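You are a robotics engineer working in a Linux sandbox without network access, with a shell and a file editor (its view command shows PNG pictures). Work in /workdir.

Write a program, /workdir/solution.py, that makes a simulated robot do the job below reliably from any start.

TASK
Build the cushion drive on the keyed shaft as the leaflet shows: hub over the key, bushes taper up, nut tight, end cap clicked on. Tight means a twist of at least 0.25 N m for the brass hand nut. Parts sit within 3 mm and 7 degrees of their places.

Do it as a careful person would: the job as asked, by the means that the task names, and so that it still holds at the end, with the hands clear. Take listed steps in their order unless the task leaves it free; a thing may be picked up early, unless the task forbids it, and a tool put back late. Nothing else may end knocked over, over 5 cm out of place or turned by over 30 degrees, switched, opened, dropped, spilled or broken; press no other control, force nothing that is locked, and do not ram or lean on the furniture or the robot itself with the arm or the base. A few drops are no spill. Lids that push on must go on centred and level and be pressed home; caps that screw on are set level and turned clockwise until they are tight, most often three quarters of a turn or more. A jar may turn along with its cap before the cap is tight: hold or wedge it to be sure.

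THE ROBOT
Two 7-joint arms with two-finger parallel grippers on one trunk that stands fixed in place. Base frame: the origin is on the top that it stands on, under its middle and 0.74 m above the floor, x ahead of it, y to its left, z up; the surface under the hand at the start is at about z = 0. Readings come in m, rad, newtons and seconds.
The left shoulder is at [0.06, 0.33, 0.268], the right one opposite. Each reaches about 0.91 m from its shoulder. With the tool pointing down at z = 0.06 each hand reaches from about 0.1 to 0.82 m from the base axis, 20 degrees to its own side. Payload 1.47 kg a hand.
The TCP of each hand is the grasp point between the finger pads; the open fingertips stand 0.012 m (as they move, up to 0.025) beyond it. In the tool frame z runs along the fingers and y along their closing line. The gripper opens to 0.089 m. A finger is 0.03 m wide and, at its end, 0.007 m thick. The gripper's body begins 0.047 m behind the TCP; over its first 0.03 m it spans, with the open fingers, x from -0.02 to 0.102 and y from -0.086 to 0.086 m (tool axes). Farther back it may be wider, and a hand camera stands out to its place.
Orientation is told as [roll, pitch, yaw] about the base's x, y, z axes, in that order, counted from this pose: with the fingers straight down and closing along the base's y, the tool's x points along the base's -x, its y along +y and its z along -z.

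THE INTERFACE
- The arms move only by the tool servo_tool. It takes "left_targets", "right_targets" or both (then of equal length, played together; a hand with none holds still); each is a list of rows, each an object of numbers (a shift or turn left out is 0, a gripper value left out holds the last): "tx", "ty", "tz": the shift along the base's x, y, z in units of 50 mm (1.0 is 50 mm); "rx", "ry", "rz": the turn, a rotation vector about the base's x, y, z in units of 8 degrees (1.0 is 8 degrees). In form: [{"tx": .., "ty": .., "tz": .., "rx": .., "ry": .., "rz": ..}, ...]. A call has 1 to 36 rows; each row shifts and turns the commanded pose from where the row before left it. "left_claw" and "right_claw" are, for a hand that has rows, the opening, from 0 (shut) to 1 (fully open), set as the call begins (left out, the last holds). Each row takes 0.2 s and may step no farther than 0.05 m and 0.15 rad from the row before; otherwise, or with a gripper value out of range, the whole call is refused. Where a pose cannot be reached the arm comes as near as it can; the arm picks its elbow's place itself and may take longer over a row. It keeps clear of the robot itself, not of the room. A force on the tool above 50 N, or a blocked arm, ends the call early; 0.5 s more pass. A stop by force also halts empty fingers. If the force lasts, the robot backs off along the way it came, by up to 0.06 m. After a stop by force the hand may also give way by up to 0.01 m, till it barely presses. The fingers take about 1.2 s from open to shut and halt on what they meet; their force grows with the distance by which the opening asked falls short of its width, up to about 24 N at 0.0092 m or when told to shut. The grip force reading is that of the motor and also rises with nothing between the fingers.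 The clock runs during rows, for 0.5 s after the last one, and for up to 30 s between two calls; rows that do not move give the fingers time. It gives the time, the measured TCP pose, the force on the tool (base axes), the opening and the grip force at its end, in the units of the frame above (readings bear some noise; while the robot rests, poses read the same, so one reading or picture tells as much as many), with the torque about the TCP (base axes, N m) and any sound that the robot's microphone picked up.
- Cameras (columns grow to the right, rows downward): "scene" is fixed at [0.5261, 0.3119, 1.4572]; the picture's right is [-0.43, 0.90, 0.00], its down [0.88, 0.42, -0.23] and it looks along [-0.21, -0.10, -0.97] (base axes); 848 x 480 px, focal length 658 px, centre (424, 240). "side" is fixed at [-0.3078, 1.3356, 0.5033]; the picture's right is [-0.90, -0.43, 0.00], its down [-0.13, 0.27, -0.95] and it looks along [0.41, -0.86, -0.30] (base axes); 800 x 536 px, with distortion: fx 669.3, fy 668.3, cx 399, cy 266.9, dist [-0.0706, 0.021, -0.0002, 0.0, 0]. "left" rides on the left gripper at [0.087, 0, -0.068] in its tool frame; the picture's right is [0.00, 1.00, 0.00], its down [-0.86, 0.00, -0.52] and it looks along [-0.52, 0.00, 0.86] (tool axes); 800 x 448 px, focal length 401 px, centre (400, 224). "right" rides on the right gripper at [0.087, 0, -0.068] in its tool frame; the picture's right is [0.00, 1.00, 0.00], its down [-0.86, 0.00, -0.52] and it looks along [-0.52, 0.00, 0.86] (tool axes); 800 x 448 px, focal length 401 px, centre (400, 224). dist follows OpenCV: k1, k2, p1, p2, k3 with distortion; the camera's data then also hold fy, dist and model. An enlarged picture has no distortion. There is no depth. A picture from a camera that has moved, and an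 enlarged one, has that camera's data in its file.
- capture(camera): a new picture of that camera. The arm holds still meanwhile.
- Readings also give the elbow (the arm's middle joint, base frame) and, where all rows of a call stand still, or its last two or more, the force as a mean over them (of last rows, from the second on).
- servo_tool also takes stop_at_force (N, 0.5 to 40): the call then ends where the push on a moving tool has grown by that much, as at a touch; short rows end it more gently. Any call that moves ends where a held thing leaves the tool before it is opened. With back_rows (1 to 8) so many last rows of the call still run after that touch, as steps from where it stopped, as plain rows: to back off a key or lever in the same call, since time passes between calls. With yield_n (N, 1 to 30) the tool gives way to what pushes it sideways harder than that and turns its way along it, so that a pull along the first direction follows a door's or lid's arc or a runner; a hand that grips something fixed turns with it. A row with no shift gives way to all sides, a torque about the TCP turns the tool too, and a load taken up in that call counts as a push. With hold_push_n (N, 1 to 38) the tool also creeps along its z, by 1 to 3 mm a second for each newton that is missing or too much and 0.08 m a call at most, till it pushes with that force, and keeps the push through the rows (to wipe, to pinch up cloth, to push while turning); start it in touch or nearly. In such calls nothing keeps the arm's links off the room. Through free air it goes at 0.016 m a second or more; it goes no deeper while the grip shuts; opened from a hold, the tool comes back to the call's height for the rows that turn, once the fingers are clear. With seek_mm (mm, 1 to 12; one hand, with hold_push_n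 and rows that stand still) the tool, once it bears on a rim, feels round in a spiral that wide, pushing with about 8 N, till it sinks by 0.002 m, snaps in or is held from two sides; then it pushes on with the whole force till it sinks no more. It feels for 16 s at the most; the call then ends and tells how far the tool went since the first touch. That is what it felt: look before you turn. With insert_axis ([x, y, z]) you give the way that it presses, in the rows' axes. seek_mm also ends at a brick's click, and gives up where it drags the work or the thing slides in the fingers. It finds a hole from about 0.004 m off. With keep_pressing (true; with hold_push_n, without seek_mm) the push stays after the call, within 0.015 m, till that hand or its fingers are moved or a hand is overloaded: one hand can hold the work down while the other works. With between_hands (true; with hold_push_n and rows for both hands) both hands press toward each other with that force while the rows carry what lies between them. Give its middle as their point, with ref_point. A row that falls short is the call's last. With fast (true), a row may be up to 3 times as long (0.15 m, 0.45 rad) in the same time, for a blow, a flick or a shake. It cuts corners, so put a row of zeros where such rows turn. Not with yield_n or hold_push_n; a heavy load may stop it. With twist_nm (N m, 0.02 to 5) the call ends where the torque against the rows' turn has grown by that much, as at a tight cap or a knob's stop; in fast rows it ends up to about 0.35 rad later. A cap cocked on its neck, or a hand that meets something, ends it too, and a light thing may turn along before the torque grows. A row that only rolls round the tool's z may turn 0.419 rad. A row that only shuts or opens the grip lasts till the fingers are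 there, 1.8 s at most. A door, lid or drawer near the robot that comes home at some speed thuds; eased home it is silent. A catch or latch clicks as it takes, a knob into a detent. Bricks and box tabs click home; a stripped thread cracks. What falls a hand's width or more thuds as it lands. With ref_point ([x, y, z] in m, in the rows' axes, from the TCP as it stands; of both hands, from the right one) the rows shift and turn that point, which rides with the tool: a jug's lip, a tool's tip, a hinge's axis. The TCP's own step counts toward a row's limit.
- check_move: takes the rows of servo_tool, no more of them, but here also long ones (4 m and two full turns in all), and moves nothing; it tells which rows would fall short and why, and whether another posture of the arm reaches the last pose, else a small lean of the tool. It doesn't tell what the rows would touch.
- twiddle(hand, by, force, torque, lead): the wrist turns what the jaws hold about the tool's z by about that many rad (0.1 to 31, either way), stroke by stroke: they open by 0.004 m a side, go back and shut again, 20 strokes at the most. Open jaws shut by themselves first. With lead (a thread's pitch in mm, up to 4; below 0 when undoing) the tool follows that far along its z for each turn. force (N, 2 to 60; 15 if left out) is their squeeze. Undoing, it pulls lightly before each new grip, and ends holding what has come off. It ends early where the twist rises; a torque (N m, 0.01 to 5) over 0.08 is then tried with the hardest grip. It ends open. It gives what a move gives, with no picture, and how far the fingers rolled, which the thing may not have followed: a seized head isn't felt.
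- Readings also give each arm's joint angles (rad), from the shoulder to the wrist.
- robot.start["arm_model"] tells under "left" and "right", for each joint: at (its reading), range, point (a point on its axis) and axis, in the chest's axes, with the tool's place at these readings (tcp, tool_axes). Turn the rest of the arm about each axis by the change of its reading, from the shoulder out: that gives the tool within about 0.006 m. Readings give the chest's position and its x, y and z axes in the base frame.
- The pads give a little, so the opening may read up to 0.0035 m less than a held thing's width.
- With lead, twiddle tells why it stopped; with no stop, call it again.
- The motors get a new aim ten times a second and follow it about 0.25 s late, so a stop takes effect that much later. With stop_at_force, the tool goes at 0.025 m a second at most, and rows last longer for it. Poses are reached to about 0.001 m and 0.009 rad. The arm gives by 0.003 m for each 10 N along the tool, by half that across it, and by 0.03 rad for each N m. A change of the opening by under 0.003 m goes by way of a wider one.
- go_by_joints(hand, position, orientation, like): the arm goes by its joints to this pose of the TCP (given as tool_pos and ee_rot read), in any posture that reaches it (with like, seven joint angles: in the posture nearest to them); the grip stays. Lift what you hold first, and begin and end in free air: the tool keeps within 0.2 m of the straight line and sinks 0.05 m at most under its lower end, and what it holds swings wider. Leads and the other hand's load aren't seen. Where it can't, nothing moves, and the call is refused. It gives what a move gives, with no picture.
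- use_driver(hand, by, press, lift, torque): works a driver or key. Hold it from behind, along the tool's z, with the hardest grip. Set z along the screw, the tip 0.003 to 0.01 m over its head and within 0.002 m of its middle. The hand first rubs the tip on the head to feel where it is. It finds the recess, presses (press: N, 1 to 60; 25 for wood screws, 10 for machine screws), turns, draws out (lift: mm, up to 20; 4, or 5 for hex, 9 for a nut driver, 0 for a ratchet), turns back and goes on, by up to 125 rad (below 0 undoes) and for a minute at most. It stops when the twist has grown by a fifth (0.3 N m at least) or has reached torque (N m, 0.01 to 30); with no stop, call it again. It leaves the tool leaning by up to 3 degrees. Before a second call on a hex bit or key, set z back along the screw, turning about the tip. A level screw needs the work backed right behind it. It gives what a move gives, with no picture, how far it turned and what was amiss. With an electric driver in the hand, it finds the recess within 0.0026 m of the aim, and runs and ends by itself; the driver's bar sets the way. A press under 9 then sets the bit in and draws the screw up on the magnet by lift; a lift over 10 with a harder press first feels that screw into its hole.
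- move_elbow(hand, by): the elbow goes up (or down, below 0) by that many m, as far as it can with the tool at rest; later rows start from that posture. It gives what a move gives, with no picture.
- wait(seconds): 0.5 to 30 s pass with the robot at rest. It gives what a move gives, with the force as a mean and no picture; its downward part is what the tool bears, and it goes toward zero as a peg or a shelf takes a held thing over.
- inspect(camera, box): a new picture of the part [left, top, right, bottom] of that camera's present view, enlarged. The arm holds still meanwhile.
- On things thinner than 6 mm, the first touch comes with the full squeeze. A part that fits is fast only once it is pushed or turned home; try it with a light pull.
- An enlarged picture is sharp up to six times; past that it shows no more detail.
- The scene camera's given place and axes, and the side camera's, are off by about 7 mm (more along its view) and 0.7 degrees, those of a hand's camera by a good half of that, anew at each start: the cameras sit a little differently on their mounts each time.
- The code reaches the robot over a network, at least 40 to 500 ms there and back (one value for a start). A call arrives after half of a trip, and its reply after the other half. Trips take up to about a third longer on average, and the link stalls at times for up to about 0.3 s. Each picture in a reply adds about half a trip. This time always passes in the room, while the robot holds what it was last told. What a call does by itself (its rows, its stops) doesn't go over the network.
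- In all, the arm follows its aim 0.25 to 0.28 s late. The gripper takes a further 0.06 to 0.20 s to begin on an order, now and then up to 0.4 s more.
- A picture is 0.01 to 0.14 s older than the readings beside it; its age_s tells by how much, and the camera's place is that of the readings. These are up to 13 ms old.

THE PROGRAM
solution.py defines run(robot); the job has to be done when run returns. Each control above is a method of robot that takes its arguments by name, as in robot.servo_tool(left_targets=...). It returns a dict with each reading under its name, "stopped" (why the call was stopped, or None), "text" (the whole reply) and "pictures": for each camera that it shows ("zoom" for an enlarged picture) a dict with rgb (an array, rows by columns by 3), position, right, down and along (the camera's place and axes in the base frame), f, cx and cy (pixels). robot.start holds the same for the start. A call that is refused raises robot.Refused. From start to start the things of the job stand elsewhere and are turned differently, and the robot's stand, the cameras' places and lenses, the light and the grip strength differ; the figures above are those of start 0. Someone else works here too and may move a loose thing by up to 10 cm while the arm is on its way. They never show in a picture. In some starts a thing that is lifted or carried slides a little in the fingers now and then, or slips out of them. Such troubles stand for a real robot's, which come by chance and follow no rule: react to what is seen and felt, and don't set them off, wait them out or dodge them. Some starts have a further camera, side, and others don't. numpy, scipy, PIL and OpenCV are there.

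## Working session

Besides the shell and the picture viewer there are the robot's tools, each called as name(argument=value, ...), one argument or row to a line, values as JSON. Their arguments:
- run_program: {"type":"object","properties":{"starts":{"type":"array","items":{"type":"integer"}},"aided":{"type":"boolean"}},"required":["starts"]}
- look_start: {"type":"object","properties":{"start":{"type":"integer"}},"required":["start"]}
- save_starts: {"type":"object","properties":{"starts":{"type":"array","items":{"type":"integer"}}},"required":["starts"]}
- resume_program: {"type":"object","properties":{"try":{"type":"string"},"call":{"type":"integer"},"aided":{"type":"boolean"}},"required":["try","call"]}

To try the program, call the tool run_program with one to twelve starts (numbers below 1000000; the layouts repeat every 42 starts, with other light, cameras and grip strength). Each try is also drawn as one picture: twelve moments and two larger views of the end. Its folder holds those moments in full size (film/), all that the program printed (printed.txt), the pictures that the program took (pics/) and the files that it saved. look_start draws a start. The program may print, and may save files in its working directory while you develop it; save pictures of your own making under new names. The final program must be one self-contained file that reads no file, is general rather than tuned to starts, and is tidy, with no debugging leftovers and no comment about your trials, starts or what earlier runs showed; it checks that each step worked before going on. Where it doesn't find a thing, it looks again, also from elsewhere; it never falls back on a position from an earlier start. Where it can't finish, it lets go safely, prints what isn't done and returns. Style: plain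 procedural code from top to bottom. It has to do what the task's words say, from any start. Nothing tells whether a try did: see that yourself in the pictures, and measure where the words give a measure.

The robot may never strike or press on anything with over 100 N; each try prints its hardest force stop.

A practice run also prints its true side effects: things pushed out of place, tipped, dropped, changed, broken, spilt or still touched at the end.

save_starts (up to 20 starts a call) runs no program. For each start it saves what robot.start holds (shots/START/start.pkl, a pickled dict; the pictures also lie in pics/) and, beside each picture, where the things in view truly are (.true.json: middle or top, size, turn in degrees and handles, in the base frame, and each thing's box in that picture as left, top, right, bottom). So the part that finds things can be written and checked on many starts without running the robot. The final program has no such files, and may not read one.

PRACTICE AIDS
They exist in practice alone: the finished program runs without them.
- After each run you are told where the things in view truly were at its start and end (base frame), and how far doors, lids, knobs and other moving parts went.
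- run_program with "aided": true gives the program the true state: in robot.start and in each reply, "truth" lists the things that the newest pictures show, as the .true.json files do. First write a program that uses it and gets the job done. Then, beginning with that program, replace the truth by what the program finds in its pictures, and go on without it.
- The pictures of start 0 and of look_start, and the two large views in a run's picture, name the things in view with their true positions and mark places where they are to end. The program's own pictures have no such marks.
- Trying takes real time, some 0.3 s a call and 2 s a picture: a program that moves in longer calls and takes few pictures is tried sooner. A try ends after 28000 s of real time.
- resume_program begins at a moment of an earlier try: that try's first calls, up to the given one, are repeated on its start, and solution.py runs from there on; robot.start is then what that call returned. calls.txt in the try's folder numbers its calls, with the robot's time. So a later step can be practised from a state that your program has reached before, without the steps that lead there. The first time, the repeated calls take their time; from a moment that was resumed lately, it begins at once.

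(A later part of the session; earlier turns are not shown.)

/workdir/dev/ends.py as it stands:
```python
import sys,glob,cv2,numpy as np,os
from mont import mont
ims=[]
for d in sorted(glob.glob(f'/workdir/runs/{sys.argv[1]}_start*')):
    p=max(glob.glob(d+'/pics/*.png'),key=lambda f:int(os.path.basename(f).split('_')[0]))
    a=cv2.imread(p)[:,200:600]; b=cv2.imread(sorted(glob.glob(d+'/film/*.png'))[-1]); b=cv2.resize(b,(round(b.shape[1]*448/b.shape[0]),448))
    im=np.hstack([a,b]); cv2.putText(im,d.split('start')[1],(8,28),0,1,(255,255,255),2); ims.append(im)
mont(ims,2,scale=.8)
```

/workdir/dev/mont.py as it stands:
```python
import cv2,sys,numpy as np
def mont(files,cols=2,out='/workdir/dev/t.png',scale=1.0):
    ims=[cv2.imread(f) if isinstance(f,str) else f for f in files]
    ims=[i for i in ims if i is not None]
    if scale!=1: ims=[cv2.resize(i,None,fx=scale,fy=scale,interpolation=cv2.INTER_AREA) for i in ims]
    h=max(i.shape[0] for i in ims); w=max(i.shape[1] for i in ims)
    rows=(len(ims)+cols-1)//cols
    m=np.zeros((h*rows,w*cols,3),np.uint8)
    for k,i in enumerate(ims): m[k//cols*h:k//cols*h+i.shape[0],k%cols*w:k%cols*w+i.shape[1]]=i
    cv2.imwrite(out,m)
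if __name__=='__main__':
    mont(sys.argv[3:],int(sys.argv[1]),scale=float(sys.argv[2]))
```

```bash
cd /workdir/dev; cat src/30_find.py; cat fake.py; cat thub2.py; cat build.sh
```

```text
# ---------------------------------------------------------------- finding

SHOULDER = {"left": np.array([0.06, 0.33, 0.0]), "right": np.array([0.06, -0.33, 0.0])}
MAP_CORNER, MAP_CELL, MAP_SIZE = np.array([-0.2, -0.8]), 0.002, (500, 850)
COLOUR = {"hub": "grey", "pin": "grey", "washer": "grey", "bush": "red", "sleeve": "bronze", "pulley": "blue",
          "spacer": "black", "nut": "yellow", "cap": "yellow"}
# The tone of the bench top in white light: logarithms of red and blue over green, and of the brightness.
WOOD = np.float32([0.22, -0.29, 4.7])
# Parts about as high as wide look much alike standing and lying; a fit has to be this good to rule out the other.
SQUAT, SQUAT_SURE = ("bush", "spacer", "cap"), 0.66
BORDER = 0.2
# The tilt in degrees of a part that lies on its side; one that is propped on something may have one of the others.
LYING = {**dict.fromkeys(COLOUR, 90), "pin": 97, "sleeve": 98, "hub": 133}
PROPPED = {**dict.fromkeys(COLOUR, (22, 45)), "pin": (55, 125), "hub": (12, 28, 45, 60), "pulley": (9, 21, 35)}
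ON_BENCH = np.array([0.003, 0.003, 0, 0, 0, 0.1])
FREE = np.array([0.003, 0.003, 0.003, 0.1, 0.1, 0.1])


def ramp(value, start, end):
    return np.clip((value - start) / (end - start), 0, 1).astype(np.float32)


def colours(view):
    """Maps from 0 to 255 of each colour, judged against the bench top's own."""
    if "colours" not in view:
        log = np.log(cv2.GaussianBlur(view["rgb"], (0, 0), 0.6).astype(np.float32) + 6)
        tone = np.dstack([log[..., 0] - log[..., 1], log[..., 2] - log[..., 1], log.mean(2)])
        few = tone[::4, ::4].reshape(-1, 3)
        warm = np.vstack([few[np.all((few > [0.05, -0.65, 3.9]) & (few < [0.6, -0.08, 5.5]), axis=1)], WOOD])
        warmth = warm[:, 0] - warm[:, 1]
        red, blue, light = np.moveaxis(tone - np.median(warm[warmth > np.percentile(warmth, 85) - 0.15], 0), 2, 0)
        cool = (blue - red) / 0.5
        maps = {
            "bench": ramp(np.hypot(red, blue), 0.22, 0.12) * ramp(light, -1.0, -0.6),
            "grey": ramp(cool, 0.2, 0.5) * ramp(cool, 1.6, 1.3) * ramp(light, -1.0, -0.6) * ramp(blue, 0, 0.1),
            "slate": ramp(cool, 1.2, 1.5) * ramp(cool, 3.2, 2.8) * ramp(light, -1.4, -1.0),
            "blue": ramp(cool, 2.4, 3.0),
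            "red": ramp(red, 0.25, 0.5) * ramp(blue + red / 2, -0.1, 0.1),
            "bronze": ramp(blue, -0.1, -0.3) * ramp(red, 0.0, 0.12),
            "yellow": ramp(blue + red, -0.2, -0.35) * ramp(red, 0.2, 0.08),
            "black": ramp(light, -0.55, -0.9) * ramp(abs(red), 0.45, 0.3) * ramp(cool, 1.7, 1.4)}
        view["colours"] = {name: (255 * share).astype(np.uint8) for name, share in maps.items()}
    return view["colours"]


def open_pixels(view, things):
    """1 where the picture shows neither the fingers nor one of these things."""
    place, axes = view["tool"]
    hulls = [corners(low - 2 * MM, high + 2 * MM) @ axes.T + place for low, high in finger_boxes(view["width"])]
    for thing in things:
        kind = thing["kind"]
        rings = [ring(r + 1, z)[::2, :3] for r, z in OUTLINE.get(kind, [])]
        pieces = [np.vstack(pair) for pair in zip(rings, rings[1:])]
        if kind in BOXES and kind != "shaft":
            pieces.append(corners(BOXES[kind][0] - 1.5 * MM, BOXES[kind][1] + 1.5 * MM))
        hulls += [piece @ thing["R"].T + thing["p"] for piece in pieces]
    mask = np.ones(view["rgb"].shape[:2], np.uint8)
    eye, lens = camera_of(view)
    for hull in hulls:
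        ahead = hull[(hull - eye) @ lens[:, 2] > 0.01]
        if len(ahead) > 2:
            cv2.fillConvexPoly(mask, cv2.convexHull(project(view, ahead).astype(np.int32)), 0)
    return mask


def colour_map(views, masks, colour, height):
    """How much of a colour the views agree on over the bench, on a level at this height."""
    total, count = np.zeros(MAP_SIZE, np.float32), np.full(MAP_SIZE, 12, np.float32)
    for view, mask in zip(views, masks):
        eye, axes = camera_of(view)
        lens = np.array([[view["f"], 0, view["centre"][0]], [0, view["f"], view["centre"][1]], [0, 0, 1]])
        warp = lens @ axes.T @ np.column_stack([[0, MAP_CELL, 0], [MAP_CELL, 0, 0], np.r_[MAP_CORNER, height] - eye])
        rows, columns = np.indices(MAP_SIZE, np.float32, sparse=True)
        depth = np.float32(warp[2, 0]) * columns + np.float32(warp[2, 1]) * rows + np.float32(warp[2, 2])
        near = (depth > 0.05) * np.minimum(view["f"] / 1340 / np.maximum(depth, 0.05), 1) ** 2
        for target, image in ((total, colours(view)[colour] * mask), (count, 255 * mask)):
            target += near * cv2.warpPerspective(image, warp, MAP_SIZE[::-1],
                                                 flags=cv2.INTER_LINEAR | cv2.WARP_INVERSE_MAP)
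    return total / count


def best_spots(level_map, inside, outside, count, least):
    """The places where the map is set inside one shape and clear in another: (score, place)."""
    kernel = inside / inside.sum() - outside / outside.sum()
    score = cv2.filter2D(level_map, -1, kernel.astype(np.float32))
    rows, columns = np.nonzero((score == ndimage.maximum_filter(score, 11)) & (score > least))
    spots = [(score[r, c], np.r_[MAP_CORNER + MAP_CELL * np.array([r, c]), 0]) for r, c in zip(rows, columns)]
    return sorted(spots, key=lambda spot: -spot[0])[:count]


def kernel_points(reach):
    ticks = np.arange(-round(reach / MAP_CELL), round(reach / MAP_CELL) + 1) * MAP_CELL
    return np.stack(np.meshgrid(ticks, ticks, [0], indexing="ij"), -1)[:, :, 0]


def views_of(views, point, count=4):
    """The nearest views that show a point."""
    showing = [view for view in views if in_picture(view, project(view, point), 12)
               and not behind_fingers(view, point)]
    return sorted(showing, key=lambda view: np.linalg.norm(camera_of(view)[0] - point) / view["f"])[:count]


def find_fixture(views, kind, yaws, lean=0.0):
    """Find the shaft's plate, the rack or the leaflet by its footprint, then by its edges."""
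    low, high = BOXES[kind]
    if kind == "leaflet":
        high = high * [0.4, 1, 0]
    masks = [open_pixels(view, []) for view in views]
    level_map = colour_map(views, masks, "slate" if kind == "shaft" else "grey", high[2])
    spots = []
    for yaw in yaws:
        local = kernel_points(np.hypot(*high[:2]) + 0.02) @ turn(UP * yaw)
        distance = box_distance(local, low - UP, high + UP)
        border = (distance > 0.004) & (distance < 0.018) & ((local[..., 0] < high[0]) | (kind != "leaflet"))
        spots += [(score, place, yaw) for score, place in best_spots(level_map, distance < 0, border, 30, 0.3)]
    found = []
    for score, place, yaw in sorted(spots, key=lambda spot: -spot[0]):
        if len(found) < 4 and all(np.linalg.norm(place - thing["p"]) > 0.04 for thing in found):
            thing = make_thing(kind, place, turn(UP * yaw) @ turn([0, lean, 0]))
            for shifts in (grid(0.012, 0.0015), grid(0.07, 0.001, thing["R"].T[1:2])) * 2:
                thing = sweep(views, thing, shifts)
            thing = refine(views, thing, np.array([0.005, 0.005, 0, 0, 0, 0.05]), widths=(5, 4, 3, 2, 1.5))
            found.append({**thing, "merit": score * np.nansum(match(views, thing))})
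    return max(found, key=lambda thing: thing["merit"], default=None)


def measure_mount(hand, views, shaft):
    """Measure how a hand's camera sits on its mount from the plate's screws; gives the shaft's pose too."""
    sightings = []
    for view in views:
        seen = refine([view], sweep([view], shaft, grid(0.012, 0.0007)), FREE, widths=(4, 3, 2, 1.5, 1))
        for number, screw in enumerate(SCREWS @ seen["R"].T + seen["p"]):
            if visible(view, ring(5, 0.5, screw)[:, :3], [seen]).all():
                shifts = grid(0.0012, 0.0001)
                inner, outer = (sample(view["rgb"][..., 1].astype(np.float32),
                                       project(view, ring(radius, 0, screw)[:, :3] + shifts[:, None])).mean(1)
                                for radius in (1.75, 3.25))
                if (outer - inner).max() > 15:
                    sightings.append((view, number, project(view, screw + shifts[(outer - inner).argmax()])))

    def placed(x):
        return make_thing("shaft", shaft["p"] + [x[6], x[7], 0], turn(UP * x[8]) @ shaft["R"])

    def errors(x):
        screws = SCREWS @ placed(x)["R"].T + placed(x)["p"]
        return np.hstack([project(view, screws[number], x[:6]) - pixel for view, number, pixel in sightings]
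                         + [x[:3] / 0.02, x[3:6] / 0.04])

    if len(sightings) < 9:
        return None
    fit = least_squares(errors, np.r_[STATE["mount"][hand], 0, 0, 0], loss="cauchy", f_scale=0.5, x_scale=0.001)
    if np.median(abs(fit.fun)) > 0.5:
        return None
    STATE["mount"][hand] = fit.x[:6]
    return placed(fit.x)


def darkness(views, thing, points):
    """How dark points given in a thing's frame look, as a mean over those in sight; points are (set, n, 3)."""
    total, count = np.zeros(len(points)), np.full(len(points), 1e-6)
    points = points @ thing["R"].T + thing["p"]
    for view in views:
        seen = visible(view, points.reshape(-1, 3), [thing]).reshape(points.shape[:2])
        light = np.log(sample(view["rgb"], project(view, points)).mean(-1) + 20)
        if seen.any():
            total += ((np.median(light[seen]) - light) * seen).sum(1)
            count += seen.sum(1)
    return total / count


def face_the_key(views, thing):
    """Turn the frame of the shaft or the hub so that x points to its key or keyway."""
    if thing["kind"] == "shaft":
        angles = np.radians(np.arange(0, 360, 90))
        patch = np.array([(13, y, z) for y in (-1, 0, 1) for z in (35, 45, 55, 62)] + [(11.7, 0, 66)])
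    else:
        angles = np.radians(np.arange(0, 360, 60))
        patch = np.array([(x, y, 46.6) for x in (12, 12.6, 13.2) for y in (-2, -1, 0, 1, 2)])
    points = np.array([patch * MM @ turn(UP * angle).T for angle in angles])
    return {**thing, "R": thing["R"] @ turn(UP * angles[darkness(views, thing, points).argmax()])}


def ends_agree(view, cap):
    """From 0 to 1: whether those ends of the cap that face the camera look dark where it is open, else plain."""
    agreement = 1.0
    for height, outward, hollow in ((0, -1, 1), (HEIGHT["cap"], 1, 0)):
        if outward * unit(camera_of(view)[0] - cap["p"]) @ cap["R"][:, 2] > 0.5:
            centre, rim = (np.median(sample(view["rgb"], project(view, points @ cap["R"].T + cap["p"])).mean(1))
                           for points in (ring(radius, height / MM)[:, :3] for radius in (2.5, 7.5)))
            agreement -= abs(ramp(np.log((rim + 6) / (centre + 6)), 0.15, 0.45) - hollow)
    return agreement


def merit(views, thing, blockers=()):
    """From 0 to 1: how well the pictures bear a part out, by its edges and by its colour."""
    line = np.array(OUTLINE[thing["kind"]], float)
    skin = np.vstack([ring(*spot)[::2, :3] for spot in (line[:-1] + line[1:]) / 2]) @ thing["R"].T + thing["p"]
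    scores = []
    for view, edges in zip(views, match(views, thing, blockers)):
        seen = visible(view, skin, [thing, *blockers])
        if seen.any() and edges > 0:
            tint = sample(colours(view)[COLOUR[thing["kind"]]], project(view, skin[seen])).mean() / 255
            ends = 0.6 + 0.4 * ends_agree(view, thing) if thing["kind"] == "cap" else 1
            scores.append(edges * min(tint / 0.35, 1) * ends)
    return np.mean(sorted(scores)[len(scores) // 3:]) if scores else 0.0


def resting(kind, spot, tilt, yaw, floor=0.0):
    """A part that rests over a spot, its axis tilted toward a heading."""
    radii, heights = np.array(OUTLINE[kind]).T * MM
    lowest = (heights * np.cos(tilt) - radii * np.sin(tilt)).min() if tilt else 0.0
    along = heights * np.sin(tilt) + np.outer([-1, 1], radii) * np.cos(tilt)
    foot = spot - level(yaw) * (along.min() + along.max()) / 2
    return make_thing(kind, [foot[0], foot[1], floor - lowest], turn(UP * yaw) @ turn([0, tilt, 0]))


def things_near(things, point, reach=0.12):
    return [thing for thing in things if thing["kind"] in BOXES or np.linalg.norm(middle(thing) - point) < reach]


def floor_at(spot, things):
    """The height of what a part over this spot rests on."""
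    floors = [0.0]
    for thing in things:
        kind = thing["kind"]
        if kind in ("shaft", "rack") and distance_to(thing, spot * [1, 1, 0] + UP * 0.005) < 0:
            floors.append(BOXES[kind][1, 2])
        if kind in HOLES and tilt_of(thing) < 0.1 and np.linalg.norm((spot - thing["p"])[:2]) < RADIUS[kind]:
            floors.append(thing["p"][2] + HOLES[kind][2] * MM)
    return max(floors)


def polish(views, pose, play, blockers):
    pose = refine(views, pose, play, blockers)
    return {**pose, "merit": merit(views, pose, blockers)}


def face_the_holes(views, part):
    """Turn a part about its axis till its holes, if it has any, lie best on the pictures."""
    turns = np.radians(np.arange(0, 60 if part["kind"] in HOLES else 1, 4))
    return max([{**part, "R": part["R"] @ turn(UP * angle)} for angle in turns],
               key=lambda pose: np.nansum(match(views[:2], pose)))


def spot_error(kind):
    """How far from a part the spot of its colour may lie."""
    return max(0.007, 0.4 * RADIUS[kind])


def fit_standing(views, kind, spot, things):
    """The best pose of a part that stands near a spot, either way up."""
    blockers, floor = things_near(things, spot), floor_at(spot, things)
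    poses = [resting(kind, spot, 0, 0, floor)]
    if kind not in EITHER_WAY:
        poses.append(resting(kind, spot, np.pi, 0, floor))
    if floor and kind == "pin":
        poses.append(resting(kind, spot, 0, 0, floor - 0.0074))
    poses = [face_the_holes(views, sweep(views, pose, grid(spot_error(kind), 0.001), blockers)) for pose in poses]
    fits = [polish(views, pose, ON_BENCH, blockers) for pose in poses]
    return max(fits, key=lambda pose: pose["merit"] + 0.02 * pose["R"][2, 2])


def free_shifts(part, shifts, things):
    """Those of the shifts that don't put a part into another thing, or else the first alone."""
    for thing in things:
        free = distance_to(thing, skin_of(part, 5) + shifts[:, None]).min(1) > -0.001
        shifts = shifts[free] if free.any() else shifts[:1]
    return shifts


def fit_fallen(views, kind, spot, things):
    """The best pose of a part that lies or leans near a spot."""
    blockers, fits = things_near(things, spot), []
    gaps = np.array([distance_to(thing, spot + UP * 0.005) for thing in blockers])
    close = [thing for thing, gap in zip(blockers, gaps) if gap < HEIGHT[kind] + 0.01]
    propped = len(views) > 1 and gaps.min() < max(0.015, RADIUS[kind])
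    for tilt in (LYING[kind], *PROPPED[kind] * bool(propped)):
        lying = tilt == LYING[kind]
        yaws = np.radians(np.arange(0, 360, 15 if tilt > 30 else 30))
        feet = spot + level(yaws) * (0 if lying else RADIUS[kind] * np.cos(np.radians(tilt)))
        poses = [resting(kind, spot, np.radians(tilt), yaw, floor) for yaw, foot in zip(yaws, feet)
                 for floor in {floor_at(foot, things), lying * floor_at(foot, things)}]
        poses = [sweep(views, pose, free_shifts(pose, grid(spot_error(kind) + 0.002, 0.0015), close)) for pose in poses]
        for pose in sorted(poses, key=lambda pose: -np.nansum(match(views, pose)))[:3]:
            pose = face_the_holes(views, pose)
            if not lying:
                pose = sweep(views, pose, grid(0.005, 0.00125, np.eye(3)), blockers)
                pose = face_the_holes(views, refine(views, pose, FREE * 2, blockers, widths=(4, 3, 2)))
            fits.append(polish(views, pose, ON_BENCH if lying else FREE, blockers))
    best = max(fits, key=lambda pose: pose["merit"])
    if kind in HOLES and propped:
        # A wheel's disc looks the same from both sides.
        over = {**flipped(best), "p": best["p"] + best["R"][:, 2] * HOLES[kind][2] * MM}
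        fits += [polish(views, over, FREE, blockers)] if skin_of(over)[:, 2].min() > -0.004 else []
    return max(fits, key=lambda pose: pose["merit"])


def likely_spots(views, kind, things):
    """Spots on the bench that have a part's colour and size, the likeliest first."""
    radius, height = RADIUS[kind], HEIGHT[kind]
    masks = [open_pixels(view, things) for view in views]
    bench = cv2.blur(colour_map(views, masks, "bench", 0) + colour_map(views, masks, "slate", 0.016),
                     (int(radius / MM) + 31,) * 2)
    away = np.linalg.norm(kernel_points(radius + 0.022), axis=-1)
    searches = [(0.008 if kind == "hub" else min(height / 2, radius), radius, max(radius, height / 2) + 0.007)]
    if kind == "pin":
        searches += [(height / 2, 0.007, 0.022), (height, 0.006, 0.013)]
    if kind == "hub":
        searches += [(0.022, 0.048, 0.062)]
    spots = [spot for level_height, inside, outside in searches
             for spot in best_spots(colour_map(views, masks, COLOUR[kind], level_height) * (bench > 0.25),
                                    away < inside, abs(away - outside) < 0.003, 40, 0.12)]
    spots = [spot for _, spot in sorted(spots, key=lambda spot: -spot[0])]
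    for rack in [thing for thing in things if thing["kind"] == "rack" and kind == "pin"]:
        for along in np.arange(-0.12, 0.13, 0.04):
            spot = rack["p"] + rack["R"][:, 1] * along
            pin = sweep(views_of(views, spot), make_thing(kind, spot + UP * 0.0074),
                        np.arange(-0.02, 0.02, 0.001)[:, None] * rack["R"][:, 1], [rack])
            if merit(views_of(views, spot), pin, [rack]) > 0.35:
                spots.insert(0, pin["p"] * [1, 1, 0])
    inward = next(thing for thing in things if thing["kind"] == "wall")["R"][:, 0]
    brink = min(foot @ inward for foot in SHOULDER.values()) - 0.1
    return [spot for spot in spots if spot @ inward > brink and views_of(views, spot)
            and min(np.linalg.norm(spot - foot) for foot in SHOULDER.values()) < 0.69]


def search_view(view, kind, things):
    """A view with the borders of a part's colour drawn in and the edges of these things rubbed out."""
    borders = gradients(colours(view)[COLOUR[kind]] * np.float32(BORDER))
    mask = np.ones(view["rgb"].shape[:2], np.uint8)
    for thing in things:
        _, pixels, normals = visible_edges(view, thing, things)
        along = normals[:, ::-1] * [1, -1] * (3.5 if thing["kind"] in ("hub", "pulley", *BOXES) else 1.5)
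        cv2.polylines(mask, np.stack([pixels - along, pixels + along], 1).round().astype(np.int32), False, 0, 2)
    return {**view, "tensor": (view["tensor"] + borders) * mask[..., None]}


def fit_perched(views, kind, carrier, things):
    """The best poses of a part that stands or lies on top of another thing."""
    blockers, views = things_near(things, carrier["p"]), views_of(views, carrier["p"], 3)
    spots = grid(0.15, 0.002) + carrier["p"] * [1, 1, 0]
    floor = BOXES[carrier["kind"]][1, 2] if carrier["kind"] in BOXES else floor_at(carrier["p"], [carrier])
    spots = spots[distance_to(carrier, spots + UP * (floor - 0.002)) < 0.006]
    for thing in blockers:
        spots = spots[distance_to(thing, spots + UP * (floor + 0.008)) > 0.005]
    if not views or not len(spots):
        return []
    turns = [(0, 0), (180, 0)] + [(LYING[kind], yaw) for yaw in range(0, 360, 15)]
    spot = spots.mean(0)
    poses = [sweep(views, resting(kind, spot, *angles, floor), spots - spot) for angles in np.radians(turns)]
    poses = sorted(poses, key=lambda pose: -np.nansum(match(views, pose)))[:6]
    return [polish(views, refine(views, pose, FREE, blockers, widths=(3, 2)), FREE, blockers) for pose in poses]


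def fit_on_bench(views, kind, count, things):
    """Poses for up to count parts of a kind at the likeliest spots of the bench."""
    spots, found = likely_spots(views, kind, things), []
    for fit, tries in ((fit_standing, 3 * count + 4), (fit_fallen, count + 5)):
        tried = []
        for spot in spots:
            sure = [part for part in found if part["merit"] > (SQUAT_SURE if kind in SQUAT else 0.5)]
            if len(sure) >= count or len(tried) >= tries:
                break
            if (all(np.linalg.norm((spot - other)[:2]) > spot_error(kind) + MM for other in tried)
                    and all(np.linalg.norm((middle(part) - spot)[:2]) > RADIUS[kind] + 0.008 for part in sure)):
                tried.append(spot)
                part = fit(views_of(views, spot), kind, spot, things)
                shown = max(visible(view, skin_of(part, 3), []).mean() for view in views_of(views, spot))
                found.append({**part, "merit": part["merit"] * min(shown / 0.7, 1)})
    return found


def best_parts(found, things):
    """Those of the fitted poses that are borne out and lie in nothing else, the most certain first."""
    parts = []
    for part in sorted(found, key=lambda part: -part["merit"]):
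        inside = np.array([0.4, 0.6, 0.8])[:, None] * HEIGHT[part["kind"]] * part["R"][:, 2] + part["p"]
        if part["merit"] > 0.2 and all(distance_to(thing, inside).min() > 0.0025 for thing in things + parts):
            parts.append(part)
    return parts


def fit_on_seat(views, seat, things):
    """The best pose of a part on the axis of its seat: home, or caught higher up."""
    blockers = things_near(things, seat["p"])
    heights = np.arange(-0.002, ENTRY[seat["kind"]] + 0.002 - seat["p"][2], 0.0005)[:, None] * UP
    poses = [polish(views, seat, np.array([0.0005, 0.0005, 0, 0, 0, 0.05]), blockers)]
    for axis in [0 * UP, *level(np.radians(np.arange(0, 360, 45)))][:1 if len(views) < 2 else 9]:
        pose = sweep(views, {**seat, "R": turn(axis * 0.2) @ seat["R"]}, heights)
        if axis.any() or pose["p"][2] > seat["p"][2] + 0.0025:
            pose = polish(views, pose, FREE if len(views) > 1 else 0 * FREE, blockers)
            if pose["p"][2] > seat["p"][2] + 0.0025 and pose["merit"] > poses[0]["merit"] + 0.02:
                poses.append({**pose, "seated": False})
    return max(poses, key=lambda pose: pose["merit"])
"""kinematic stand-in: runs transfer() offline"""
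from tstate import *
import sol
LOG={}
def set_reading(hand,pose,j,width=None):
    before=tool_pose(hand); r=dict(STATE['reading'])
    r[hand+'_tool_pos']=pose[0]; r[hand+'_ee_rot']=Rotation.from_matrix(pose[1]@AT_ZERO).as_euler('xyz'); r[hand+'_joint angles']=j
    if width is not None: r[hand+'_width']=width
    STATE['reading']=r; STATE['aim'][hand]=pose
    if hand in STATE['held']: p=STATE['held'][hand]; p.update(carried(p,before,pose))
def fmove(hand,poses,speed=.2,width=None,**o):
    if width is not None:
        set_reading(hand,tool_pose(hand),reading(hand,'joint angles'),width if width>0 else grip_width(LOG['part']))
    for goal in poses:
        p,R=tool_pose(hand); spin=turn_between(R,goal[1]); n=int(max(np.linalg.norm(goal[0]-p)/.02,np.linalg.norm(spin)/.14))+1
        for f in np.arange(1,n+1)/n:
            pose=(p+(goal[0]-p)*f,turn(spin*f)@R)
            j,room=inverse(hand,pose[0][None],pose[1][None],reading(hand,'joint angles'))
            if room[0]<0: LOG['ik']=LOG.get('ik',0)+1
            set_reading(hand,pose,j[0])
            part=STATE['held'].get(hand); pts=hand_points(reading(hand,'width'))
            others=[t for t in STATE['things'] if t is not LOG['part']]
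            if part and speed==.15:
                pts=np.vstack([pts,(EDGES[part['kind']][::3,:3]@part['R'].T+part['p']-pose[0])@pose[1]])
                LOG['len']=LOG.get('len',0)+np.linalg.norm(goal[0]-p)/n
                if np.linalg.norm((middle(part)-known('shaft')[0]['p'])[:2])<.038: LOG['over']=LOG.get('over',0)+np.linalg.norm((goal[0]-p)[:2])/n
            g=clearance(pts,pose[0][None],pose[1][None],others)[0]
            if g<LOG.get('gap',(1,))[0]:
                w=pts@pose[1].T+pose[0]; LOG['gap']=(round(g,4),min(others,key=lambda t:distance_to(t,w).min())['kind'],speed)
            LOG.setdefault('path',[]).append(pose[0])
            P=forward(hand,j)[2][0]; L=np.vstack([np.linspace(P[3],P[4],10),np.linspace(P[5],P[6],6)[:4]])
            a=min([L[:,2].min()]+[distance_to(t,L).min() for t in others if t['kind'] not in('stand','post','pole')])
            LOG['arm']=min(LOG.get('arm',1),float(a))
    return True
def fgbj(hand,pose):
    if isinstance(pose,list): pose=pose[-1]
    set_reading(hand,pose,inverse(hand,pose[0][None],pose[1][None])[0][0]); return True
def finsert(hand,part,seat):
    fmove(hand,[aligned(tool_pose(hand),part,seat)],.01); return True
_tr=sol.transfer
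def ftransfer(part,aside=False):
    old=LOG.get('part'); LOG['part']=part; LOG['n']=LOG.get('n',0)+1; r=_tr(part,aside); LOG['part']=old; return r
_fw=sol.find_way
def ffw(*a,**k):
    t=time.process_time(); r=_fw(*a,**k); LOG['tway']=max(LOG.get('tway',0),round(time.process_time()-t,1))
    if r is None and k['detours']: LOG['noway']=LOG.get('noway',0)+1
    return r
def flose(part): LOG['lost']=True
for k,v in dict(move=fmove,go_by_joints=fgbj,within_reach=lambda *a:True,inspect_part=lambda *a:True,look=lambda *a:None,measure_held=lambda *a:True,
    measure_seat=lambda v,h,s:s,insert=finsert,check_seated=lambda *a:None,transfer=ftransfer,find_way=ffw,lose=flose).items(): setattr(sol,k,v)
def load_state(run,s,n):
    state(run,s,n); STATE['holds']=HOLDS
    STATE['reading']=dict(STATE['reading'])
    for hand in SHOULDER:
        b=OUTWARD[hand]*np.pi/2; fgbj(hand,(SHOULDER[hand]+level(b)*.44+UP*.42,tool_axes(b))); STATE['parked'][hand]=True
    LOG.clear()
HOLDS={}
def go(part,tries=4):
    t=time.process_time()
    for _ in range(tries):
        n=LOG.get('moves',0); before=[t['p'].copy() for t in STATE['things']]
        sol.transfer(part)
        if part.get('seated') or all(np.allclose(a,t['p']) for a,t in zip(before,STATE['things'])): break
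    return f"{'ok ' if part.get('seated') else 'FAIL'} t {time.process_time()-t:.0f} "+' '.join(f'{k} {round(v,3) if isinstance(v,float) else v}' for k,v in LOG.items() if k not in('part','path')).replace('np.float64','')
def checkpoints(runs=('017','018','019','020','021')):
    out={}
    for r in runs:
        for d in glob.glob(f'/workdir/runs/{r}_start*'):
            s=d.split('start')[1]; L=[(int(l[1:].split()[0]),l.split()[-1]) for l in open(d+'/log.txt') if 'CHECKPOINT' in l] if glob.glob(d+'/log.txt') else []
            if len(L)>len(out.get(int(s)%42,(0,0,[]))[2]): out[int(s)%42]=(r,s,L)
    return out
if __name__=='__main__':
    for run,s,n in (('021','44',85),('021','63',79)):
        load_state(run,s,n); print(s,go(known('hub')[0]))
    print({k:(v[0],v[1],len(v[2])) for k,v in checkpoints().items()})
from fake import *
import sol
def show_plan(f):
    def g(part,*a,**k):
        t=time.process_time(); r=f(part,*a,**k)
        print('   plan',f'{time.process_time()-t:.0f}s',r and (r['hand'],round(r['cost'],2),r['opening'],round(np.degrees(np.arccos(-r['pick'][1][2,2]))),show(r['seats'][0]),(lambda l:(round(np.hypot(*l[:2])*1000,1),round(l[2]*1000,1)))((r['pick'][0]-part['p'])@part['R'])),flush=True); return r
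    return g
sol.choose_plan=show_plan(sol.choose_plan)
for a in sys.argv[1:]:
    R,s,n=a.split(':'); load_state(R,s,n); STATE['misses']=[]; STATE['failed']=[]; h=known('hub')[0]; print(s,n,show(h)); print(go(h),flush=True)
#!/bin/bash
cd /workdir; cat dev/src/*.py > dev/sol.py
if [ "$1" = final ]; then cp dev/sol.py solution.py; elif [ -n "$1" ]; then cat dev/sol.py dev/hooks.py $1 > solution.py; fi
```

run_program(
  starts=[327,328,329,330,331,332,333],
  aided=false,
)

```text
start 327: the program ran to its end; ended at 1111 s after 579 calls; force stops 0; side effects: none; picture: runs/042_start327/film.png
truly, at the start (base frame, m): small steel hub middle [0.292, 0.245, 0.023], turned -78.0 degrees; drive pin middle [0.472, 0.195, 0.018], turned -150.0 degrees; red rubber bush middle [0.213, -0.187, 0.011], turned -11.0 degrees; drive pin middle [0.496, -0.019, 0.018], turned 21.0 degrees; red rubber bush middle [0.156, 0.111, 0.011], turned 107.0 degrees; drive pin middle [0.144, 0.274, 0.018], turned 82.0 degrees; red rubber bush middle [0.381, 0.054, 0.011], turned -46.0 degrees; drive pin middle [0.515, 0.133, 0.018], turned 108.0 degrees; red rubber bush middle [0.219, -0.073, 0.011], turned 47.0 degrees; drive pin middle [0.47, 0.276, 0.018], turned 177.0 degrees; red rubber bush middle [0.449, 0.099, 0.011], turned 180.0 degrees; drive pin middle [0.184, -0.029, 0.018], turned -110.0 degrees; red rubber bush middle [0.464, -0.131, 0.011], turned 49.0 degrees; bronze bearing sleeve middle [0.173, 0.4, 0.019], turned 157.0 degrees; blue pulley middle [0.356, -0.115, 0.016], turned 2.0 degrees; thick steel washer middle [0.548, -0.274, 0.004], turned -179.0 degrees
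truly, at the end (base frame, m): small steel hub middle [0.3, 0.05, 0.051], turned -90.0 degrees; drive pin middle [0.337, 0.071, 0.046], turned -175.0 degrees; red rubber bush middle [0.3, 0.092, 0.051], turned 11.0 degrees; drive pin middle [0.264, 0.071, 0.046], turned 1.0 degrees; red rubber bush middle [0.336, 0.071, 0.051], turned 129.0 degrees; drive pin middle [0.264, 0.029, 0.046], turned 34.0 degrees; red rubber bush middle [0.337, 0.029, 0.051], turned -66.0 degrees; drive pin middle [0.301, 0.008, 0.046], turned 77.0 degrees; red rubber bush middle [0.264, 0.07, 0.051], turned 70.0 degrees; drive pin middle [0.3, 0.092, 0.046], turned 139.0 degrees; red rubber bush middle [0.301, 0.008, 0.051], turned 137.0 degrees; drive pin middle [0.337, 0.029, 0.046], turned -92.0 degrees; red rubber bush middle [0.264, 0.028, 0.051], turned 91.0 degrees; bronze bearing sleeve middle [0.3, 0.05, 0.055], turned 66.0 degrees; blue pulley middle [0.3, 0.05, 0.057], turned 31.0 degrees; thick steel washer middle [0.3, 0.05, 0.078], turned -126.0 degrees
The nut is tight: 0.35 N m.
The drive is built.

start 328: the program ran to its end; ended at 1007 s after 560 calls; force stops 0; side effects: none; picture: runs/042_start328/film.png
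truly, at the start (base frame, m): small steel hub middle [0.115, 0.143, 0.023], turned 31.0 degrees; drive pin middle [0.517, 0.47, 0.018], turned -177.0 degrees; red rubber bush middle [0.414, 0.094, 0.011], turned 143.0 degrees; drive pin middle [0.258, 0.41, 0.018], turned -118.0 degrees; red rubber bush middle [0.442, -0.053, 0.011], turned 24.0 degrees; drive pin middle [0.241, 0.46, 0.018], turned 135.0 degrees; red rubber bush middle [0.474, 0.132, 0.011], turned 13.0 degrees; drive pin middle [0.237, 0.29, 0.018], turned 133.0 degrees; red rubber bush middle [0.109, 0.031, 0.011], turned -91.0 degrees; drive pin middle [0.475, 0.304, 0.018], turned 52.0 degrees; red rubber bush middle [0.519, 0.247, 0.011], turned -22.0 degrees; drive pin middle [0.059, 0.259, 0.018], turned -142.0 degrees; red rubber bush middle [0.407, 0.154, 0.011], turned -44.0 degrees; bronze bearing sleeve middle [0.319, 0.325, 0.019], turned -72.0 degrees; blue pulley middle [0.28, -0.053, 0.016], turned -102.0 degrees; thick steel washer middle [0.35, -0.187, 0.004], turned -174.0 degrees
truly, at the end (base frame, m): small steel hub middle [0.3, 0.15, 0.051], turned -91.0 degrees; drive pin middle [0.265, 0.172, 0.046], turned 122.0 degrees; red rubber bush middle [0.3, 0.109, 0.051], turned 132.0 degrees; drive pin middle [0.337, 0.17, 0.046], turned -164.0 degrees; red rubber bush middle [0.265, 0.172, 0.051], turned 47.0 degrees; drive pin middle [0.301, 0.192, 0.046], turned 38.0 degrees; red rubber bush middle [0.264, 0.13, 0.051], turned -7.0 degrees; drive pin middle [0.336, 0.128, 0.046], turned 115.0 degrees; red rubber bush middle [0.336, 0.129, 0.051], turned -69.0 degrees; drive pin middle [0.299, 0.108, 0.046], turned 9.0 degrees; red rubber bush middle [0.301, 0.192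, 0.051], turned -42.0 degrees; drive pin middle [0.264, 0.13, 0.046], turned -110.0 degrees; red rubber bush middle [0.337, 0.171, 0.051], turned -49.0 degrees; bronze bearing sleeve middle [0.3, 0.15, 0.055], turned -101.0 degrees; blue pulley middle [0.301, 0.151, 0.057], turned -90.0 degrees; thick steel washer middle [0.3, 0.15, 0.078], turned -157.0 degrees
The nut is tight: 0.31 N m.
The drive is built.

start 329: the program ran to its end; ended at 1140 s after 570 calls; force stops 0; side effects: none; picture: runs/042_start329/film.png
truly, at the start (base frame, m): small steel hub middle [0.133, 0.168, 0.023], turned -167.0 degrees; drive pin middle [0.354, 0.187, 0.018], turned -120.0 degrees; red rubber bush middle [0.113, -0.17, 0.011], turned -50.0 degrees; drive pin middle [0.356, 0.321, 0.018], turned -79.0 degrees; red rubber bush middle [0.454, 0.01, 0.011], turned -102.0 degrees; drive pin middle [0.411, 0.033, 0.018], turned -168.0 degrees; red rubber bush middle [0.236, 0.179, 0.011], turned -104.0 degrees; drive pin middle [0.486, 0.148, 0.018], turned -104.0 degrees; red rubber bush middle [0.386, -0.282, 0.011], turned 103.0 degrees; drive pin middle [0.41, 0.322, 0.025], turned 154.0 degrees; red rubber bush middle [0.472, 0.078, 0.011], turned -24.0 degrees; drive pin middle [0.146, 0.443, 0.018], turned 69.0 degrees; red rubber bush middle [0.47, -0.106, 0.011], turned 156.0 degrees; bronze bearing sleeve middle [0.467, 0.392, 0.019], turned 54.0 degrees; blue pulley middle [0.291, -0.171, 0.016], turned -77.0 degrees; thick steel washer middle [0.139, -0.254, 0.004], turned -147.0 degrees
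truly, at the end (base frame, m): small steel hub middle [0.3, 0.05, 0.051], turned -92.0 degrees; drive pin middle [0.337, 0.07, 0.046], turned -139.0 degrees; red rubber bush middle [0.336, 0.028, 0.051], turned -153.0 degrees; drive pin middle [0.301, 0.092, 0.046], turned -126.0 degrees; red rubber bush middle [0.301, 0.092, 0.051], turned -78.0 degrees; drive pin middle [0.336, 0.028, 0.046], turned -174.0 degrees; red rubber bush middle [0.3, 0.008, 0.051], turned -112.0 degrees; drive pin middle [0.264, 0.072, 0.046], turned -124.0 degrees; red rubber bush middle [0.264, 0.029, 0.051], turned 152.0 degrees; drive pin middle [0.264, 0.03, 0.046], turned 99.0 degrees; red rubber bush middle [0.337, 0.07, 0.051], turned -37.0 degrees; drive pin middle [0.299, 0.008, 0.046], turned -34.0 degrees; red rubber bush middle [0.264, 0.071, 0.051], turned -175.0 degrees; bronze bearing sleeve middle [0.3, 0.05, 0.055], turned -14.0 degrees; blue pulley middle [0.3, 0.05, 0.057], turned -30.0 degrees; thick steel washer middle [0.3, 0.05, 0.079], turned -55.0 degrees
The nut is tight: 0.51 N m.
The drive is built.

start 330: the program ran to its end; ended at 1039 s after 569 calls; force stops 0; side effects: none; picture: runs/042_start330/film.png
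truly, at the start (base frame, m): small steel hub middle [0.242, 0.264, 0.023], turned -149.0 degrees; drive pin middle [0.586, 0.256, 0.018], turned -175.0 degrees; red rubber bush middle [0.058, -0.068, 0.011], turned -150.0 degrees; drive pin middle [0.377, 0.162, 0.018], turned -18.0 degrees; red rubber bush middle [0.191, 0.047, 0.011], turned -154.0 degrees; drive pin middle [0.247, 0.381, 0.018], turned -162.0 degrees; red rubber bush middle [0.312, -0.304, 0.011], turned 167.0 degrees; drive pin middle [0.366, 0.258, 0.018], turned 6.0 degrees; red rubber bush middle [0.186, 0.134, 0.011], turned 140.0 degrees; drive pin middle [0.166, 0.429, 0.018], turned -23.0 degrees; red rubber bush middle [0.398, 0.03, 0.011], turned 159.0 degrees; drive pin middle [0.481, 0.237, 0.018], turned 140.0 degrees; red rubber bush middle [0.434, 0.136, 0.011], turned 41.0 degrees; bronze bearing sleeve middle [0.464, 0.506, 0.019], turned 120.0 degrees; blue pulley middle [0.317, -0.118, 0.016], turned -77.0 degrees; thick steel washer middle [0.424, -0.275, 0.004], turned -139.0 degrees
truly, at the end (base frame, m): small steel hub middle [0.3, 0.1, 0.051], turned -92.0 degrees; drive pin middle [0.265, 0.122, 0.046], turned 99.0 degrees; red rubber bush middle [0.299, 0.058, 0.051], turned 176.0 degrees; drive pin middle [0.263, 0.08, 0.046], turned -36.0 degrees; red rubber bush middle [0.337, 0.12, 0.051], turned -114.0 degrees; drive pin middle [0.336, 0.077, 0.046], turned 136.0 degrees; red rubber bush middle [0.264, 0.122, 0.051], turned -141.0 degrees; drive pin middle [0.337, 0.12, 0.046], turned -12.0 degrees; red rubber bush middle [0.336, 0.078, 0.051], turned 151.0 degrees; drive pin middle [0.299, 0.058, 0.046], turned -112.0 degrees; red rubber bush middle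 [0.263, 0.08, 0.051], turned 157.0 degrees; drive pin middle [0.302, 0.142, 0.046], turned 106.0 degrees; red rubber bush middle [0.301, 0.142, 0.051], turned 40.0 degrees; bronze bearing sleeve middle [0.3, 0.1, 0.055], turned 52.0 degrees; blue pulley middle [0.3, 0.1, 0.057], turned -31.0 degrees; thick steel washer middle [0.3, 0.1, 0.079], turned -87.0 degrees
The nut is tight: 0.31 N m.
The drive is built.

start 331: the program ran to its end; ended at 1112 s after 559 calls; force stops 0; side effects: none; picture: runs/042_start331/film.png
truly, at the start (base frame, m): small steel hub middle [0.327, 0.21, 0.023], turned 174.0 degrees; drive pin middle [0.396, 0.411, 0.018], turned 48.0 degrees; red rubber bush middle [0.134, 0.039, 0.011], turned -78.0 degrees; drive pin middle [0.328, 0.538, 0.018], turned 176.0 degrees; red rubber bush middle [0.445, 0.005, 0.011], turned -64.0 degrees; drive pin middle [0.197, 0.085, 0.018], turned -51.0 degrees; red rubber bush middle [0.458, 0.136, 0.011], turned 98.0 degrees; drive pin middle [0.363, 0.495, 0.018], turned -48.0 degrees; red rubber bush middle [0.185, -0.002, 0.011], turned -74.0 degrees; drive pin middle [0.463, 0.298, 0.008], turned -88.0 degrees; red rubber bush middle [0.461, 0.058, 0.011], turned 34.0 degrees; drive pin middle [0.474, -0.06, 0.018], turned 115.0 degrees; red rubber bush middle [0.512, -0.263, 0.011], turned 68.0 degrees; bronze bearing sleeve middle [0.194, 0.427, 0.019], turned -23.0 degrees; blue pulley middle [0.181, -0.144, 0.016], turned -115.0 degrees; thick steel washer middle [0.239, -0.322, 0.004], turned -53.0 degrees
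truly, at the end (base frame, m): small steel hub middle [0.3, 0.05, 0.051], turned -91.0 degrees; drive pin middle [0.264, 0.071, 0.046], turned -7.0 degrees; red rubber bush middle [0.3, 0.008, 0.051], turned -106.0 degrees; drive pin middle [0.337, 0.071, 0.046], turned 95.0 degrees; red rubber bush middle [0.336, 0.028, 0.051], turned -51.0 degrees; drive pin middle [0.301, 0.092, 0.046], turned -30.0 degrees; red rubber bush middle [0.337, 0.071, 0.051], turned 79.0 degrees; drive pin middle [0.336, 0.028, 0.046], turned -116.0 degrees; red rubber bush middle [0.264, 0.029, 0.051], turned -80.0 degrees; drive pin middle [0.264, 0.029, 0.046], turned -70.0 degrees; red rubber bush middle [0.301, 0.092, 0.051], turned 53.0 degrees; drive pin middle [0.3, 0.008, 0.046], turned 143.0 degrees; red rubber bush middle [0.265, 0.071, 0.051], turned 123.0 degrees; bronze bearing sleeve middle [0.301, 0.05, 0.055], turned -120.0 degrees; blue pulley middle [0.301, 0.049, 0.057], turned -90.0 degrees; thick steel washer middle [0.3, 0.05, 0.079], turned -25.0 degrees
The nut is tight: 0.45 N m.
The drive is built.

start 332: the program ran to its end; ended at 1180 s after 565 calls; force stops 0; side effects: none; picture: runs/042_start332/film.png
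truly, at the start (base frame, m): small steel hub middle [0.224, 0.201, 0.023], turned 151.0 degrees; drive pin middle [0.42, 0.064, 0.008], turned -172.0 degrees; red rubber bush middle [0.439, 0.235, 0.011], turned -78.0 degrees; drive pin middle [0.172, 0.314, 0.018], turned 29.0 degrees; red rubber bush middle [0.371, -0.099, 0.011], turned 158.0 degrees; drive pin middle [0.379, 0.434, 0.018], turned 59.0 degrees; red rubber bush middle [0.369, -0.279, 0.011], turned 130.0 degrees; drive pin middle [0.505, 0.294, 0.018], turned -178.0 degrees; red rubber bush middle [0.346, -0.215, 0.011], turned 114.0 degrees; drive pin middle [0.365, 0.308, 0.018], turned 0.0 degrees; red rubber bush middle [0.437, -0.055, 0.011], turned 130.0 degrees; drive pin middle [0.201, 0.073, 0.018], turned 40.0 degrees; red rubber bush middle [0.417, -0.106, 0.011], turned 157.0 degrees; bronze bearing sleeve middle [0.271, 0.337, 0.019], turned -11.0 degrees; blue pulley middle [0.161, -0.082, 0.016], turned -35.0 degrees; thick steel washer middle [0.182, -0.351, 0.004], turned -50.0 degrees
truly, at the end (base frame, m): small steel hub middle [0.3, 0.05, 0.051], turned -89.0 degrees; drive pin middle [0.264, 0.028, 0.046], turned -77.0 degrees; red rubber bush middle [0.336, 0.071, 0.051], turned -77.0 degrees; drive pin middle [0.336, 0.072, 0.046], turned 38.0 degrees; red rubber bush middle [0.337, 0.03, 0.051], turned 167.0 degrees; drive pin middle [0.263, 0.07, 0.046], turned -4.0 degrees; red rubber bush middle [0.264, 0.028, 0.051], turned -179.0 degrees; drive pin middle [0.301, 0.008, 0.046], turned 127.0 degrees; red rubber bush middle [0.299, 0.092, 0.051], turned 153.0 degrees; drive pin middle [0.337, 0.03, 0.046], turned -39.0 degrees; red rubber bush middle [0.263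, 0.07, 0.051], turned 126.0 degrees; drive pin middle [0.299, 0.092, 0.046], turned 56.0 degrees; red rubber bush middle [0.301, 0.008, 0.051], turned 155.0 degrees; bronze bearing sleeve middle [0.3, 0.05, 0.055], turned -73.0 degrees; blue pulley middle [0.3, 0.049, 0.057], turned -29.0 degrees; thick steel washer middle [0.3, 0.05, 0.079], turned 96.0 degrees
The nut is tight: 0.33 N m.
The drive is built.

start 333: the program ran to its end; ended at 1190 s after 587 calls; force stops 0; side effects: none; picture: runs/042_start333/film.png
truly, at the start (base frame, m): small steel hub middle [0.283, 0.423, 0.023], turned -132.0 degrees; drive pin middle [0.481, 0.427, 0.018], turned -131.0 degrees; red rubber bush middle [0.171, 0.335, 0.011], turned -70.0 degrees; drive pin middle [0.232, 0.615, 0.018], turned 172.0 degrees; red rubber bush middle [0.3, -0.126, 0.011], turned 105.0 degrees; drive pin middle [0.15, 0.252, 0.018], turned 156.0 degrees; red rubber bush middle [0.331, 0.052, 0.011], turned 68.0 degrees; drive pin middle [0.342, 0.596, 0.018], turned -40.0 degrees; red rubber bush middle [0.208, 0.271, 0.011], turned 74.0 degrees; drive pin middle [0.54, 0.503, 0.018], turned -35.0 degrees; red rubber bush middle [0.489, 0.312, 0.011], turned 121.0 degrees; drive pin middle [0.425, 0.26, 0.018], turned 120.0 degrees; red rubber bush middle [0.213, -0.125, 0.011], turned 60.0 degrees; bronze bearing sleeve middle [0.109, 0.556, 0.019], turned -29.0 degrees; blue pulley middle [0.101, 0.15, 0.016], turned 0.0 degrees; thick steel washer middle [0.513, -0.102, 0.004], turned -174.0 degrees
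truly, at the end (base frame, m): small steel hub middle [0.3, 0.25, 0.051], turned -88.0 degrees; drive pin middle [0.264, 0.229, 0.046], turned -167.0 degrees; red rubber bush middle [0.337, 0.23, 0.051], turned -102.0 degrees; drive pin middle [0.337, 0.231, 0.046], turned 103.0 degrees; red rubber bush middle [0.263, 0.271, 0.051], turned 121.0 degrees; drive pin middle [0.335, 0.273, 0.046], turned -176.0 degrees; red rubber bush middle [0.301, 0.209, 0.051], turned 83.0 degrees; drive pin middle [0.299, 0.292, 0.046], turned -98.0 degrees; red rubber bush middle [0.336, 0.272, 0.051], turned 127.0 degrees; drive pin middle [0.263, 0.271, 0.046], turned -70.0 degrees; red rubber bush middle [0.299, 0.292, 0.051], turned 110.0 degrees; drive pin middle [0.301, 0.209, 0.046], turned 101.0 degrees; red rubber bush middle [0.264, 0.229, 0.051], turned 107.0 degrees; bronze bearing sleeve middle [0.3, 0.251, 0.055], turned -122.0 degrees; blue pulley middle [0.3, 0.251, 0.057], turned 30.0 degrees; thick steel washer middle [0.3, 0.25, 0.078], turned -147.0 degrees
The nut is tight: 0.52 N m.
The drive is built.
```

```bash
cd /workdir/dev; python3 ends.py 042; sed -n 100,125p ../runs/042_start327/calls.txt | cut -c1-260; ls ../runs/042_start327
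```

```text
100 175.5 s servo_tool
101 176.4 s servo_tool
102 177.3 s servo_tool
103 178.8 s servo_tool
104 180.0 s servo_tool
105 187.2 s servo_tool
106 188.3 s wait
107 188.5 s capture
108 190.3 s servo_tool
109 191.2 s servo_tool
110 192.2 s servo_tool
111 193.1 s servo_tool
112 194.6 s servo_tool
113 195.9 s servo_tool
114 197.5 s servo_tool
115 198.6 s wait
116 198.8 s capture
117 200.5 s servo_tool
118 202.7 s go_by_joints
119 204.0 s servo_tool
120 205.2 s wait
121 205.3 s capture
122 205.9 s check_move
123 207.2 s servo_tool
124 208.6 s servo_tool
125 209.9 s servo_tool
calls.txt
film
film.png
pics
printed.txt
solution.py
```

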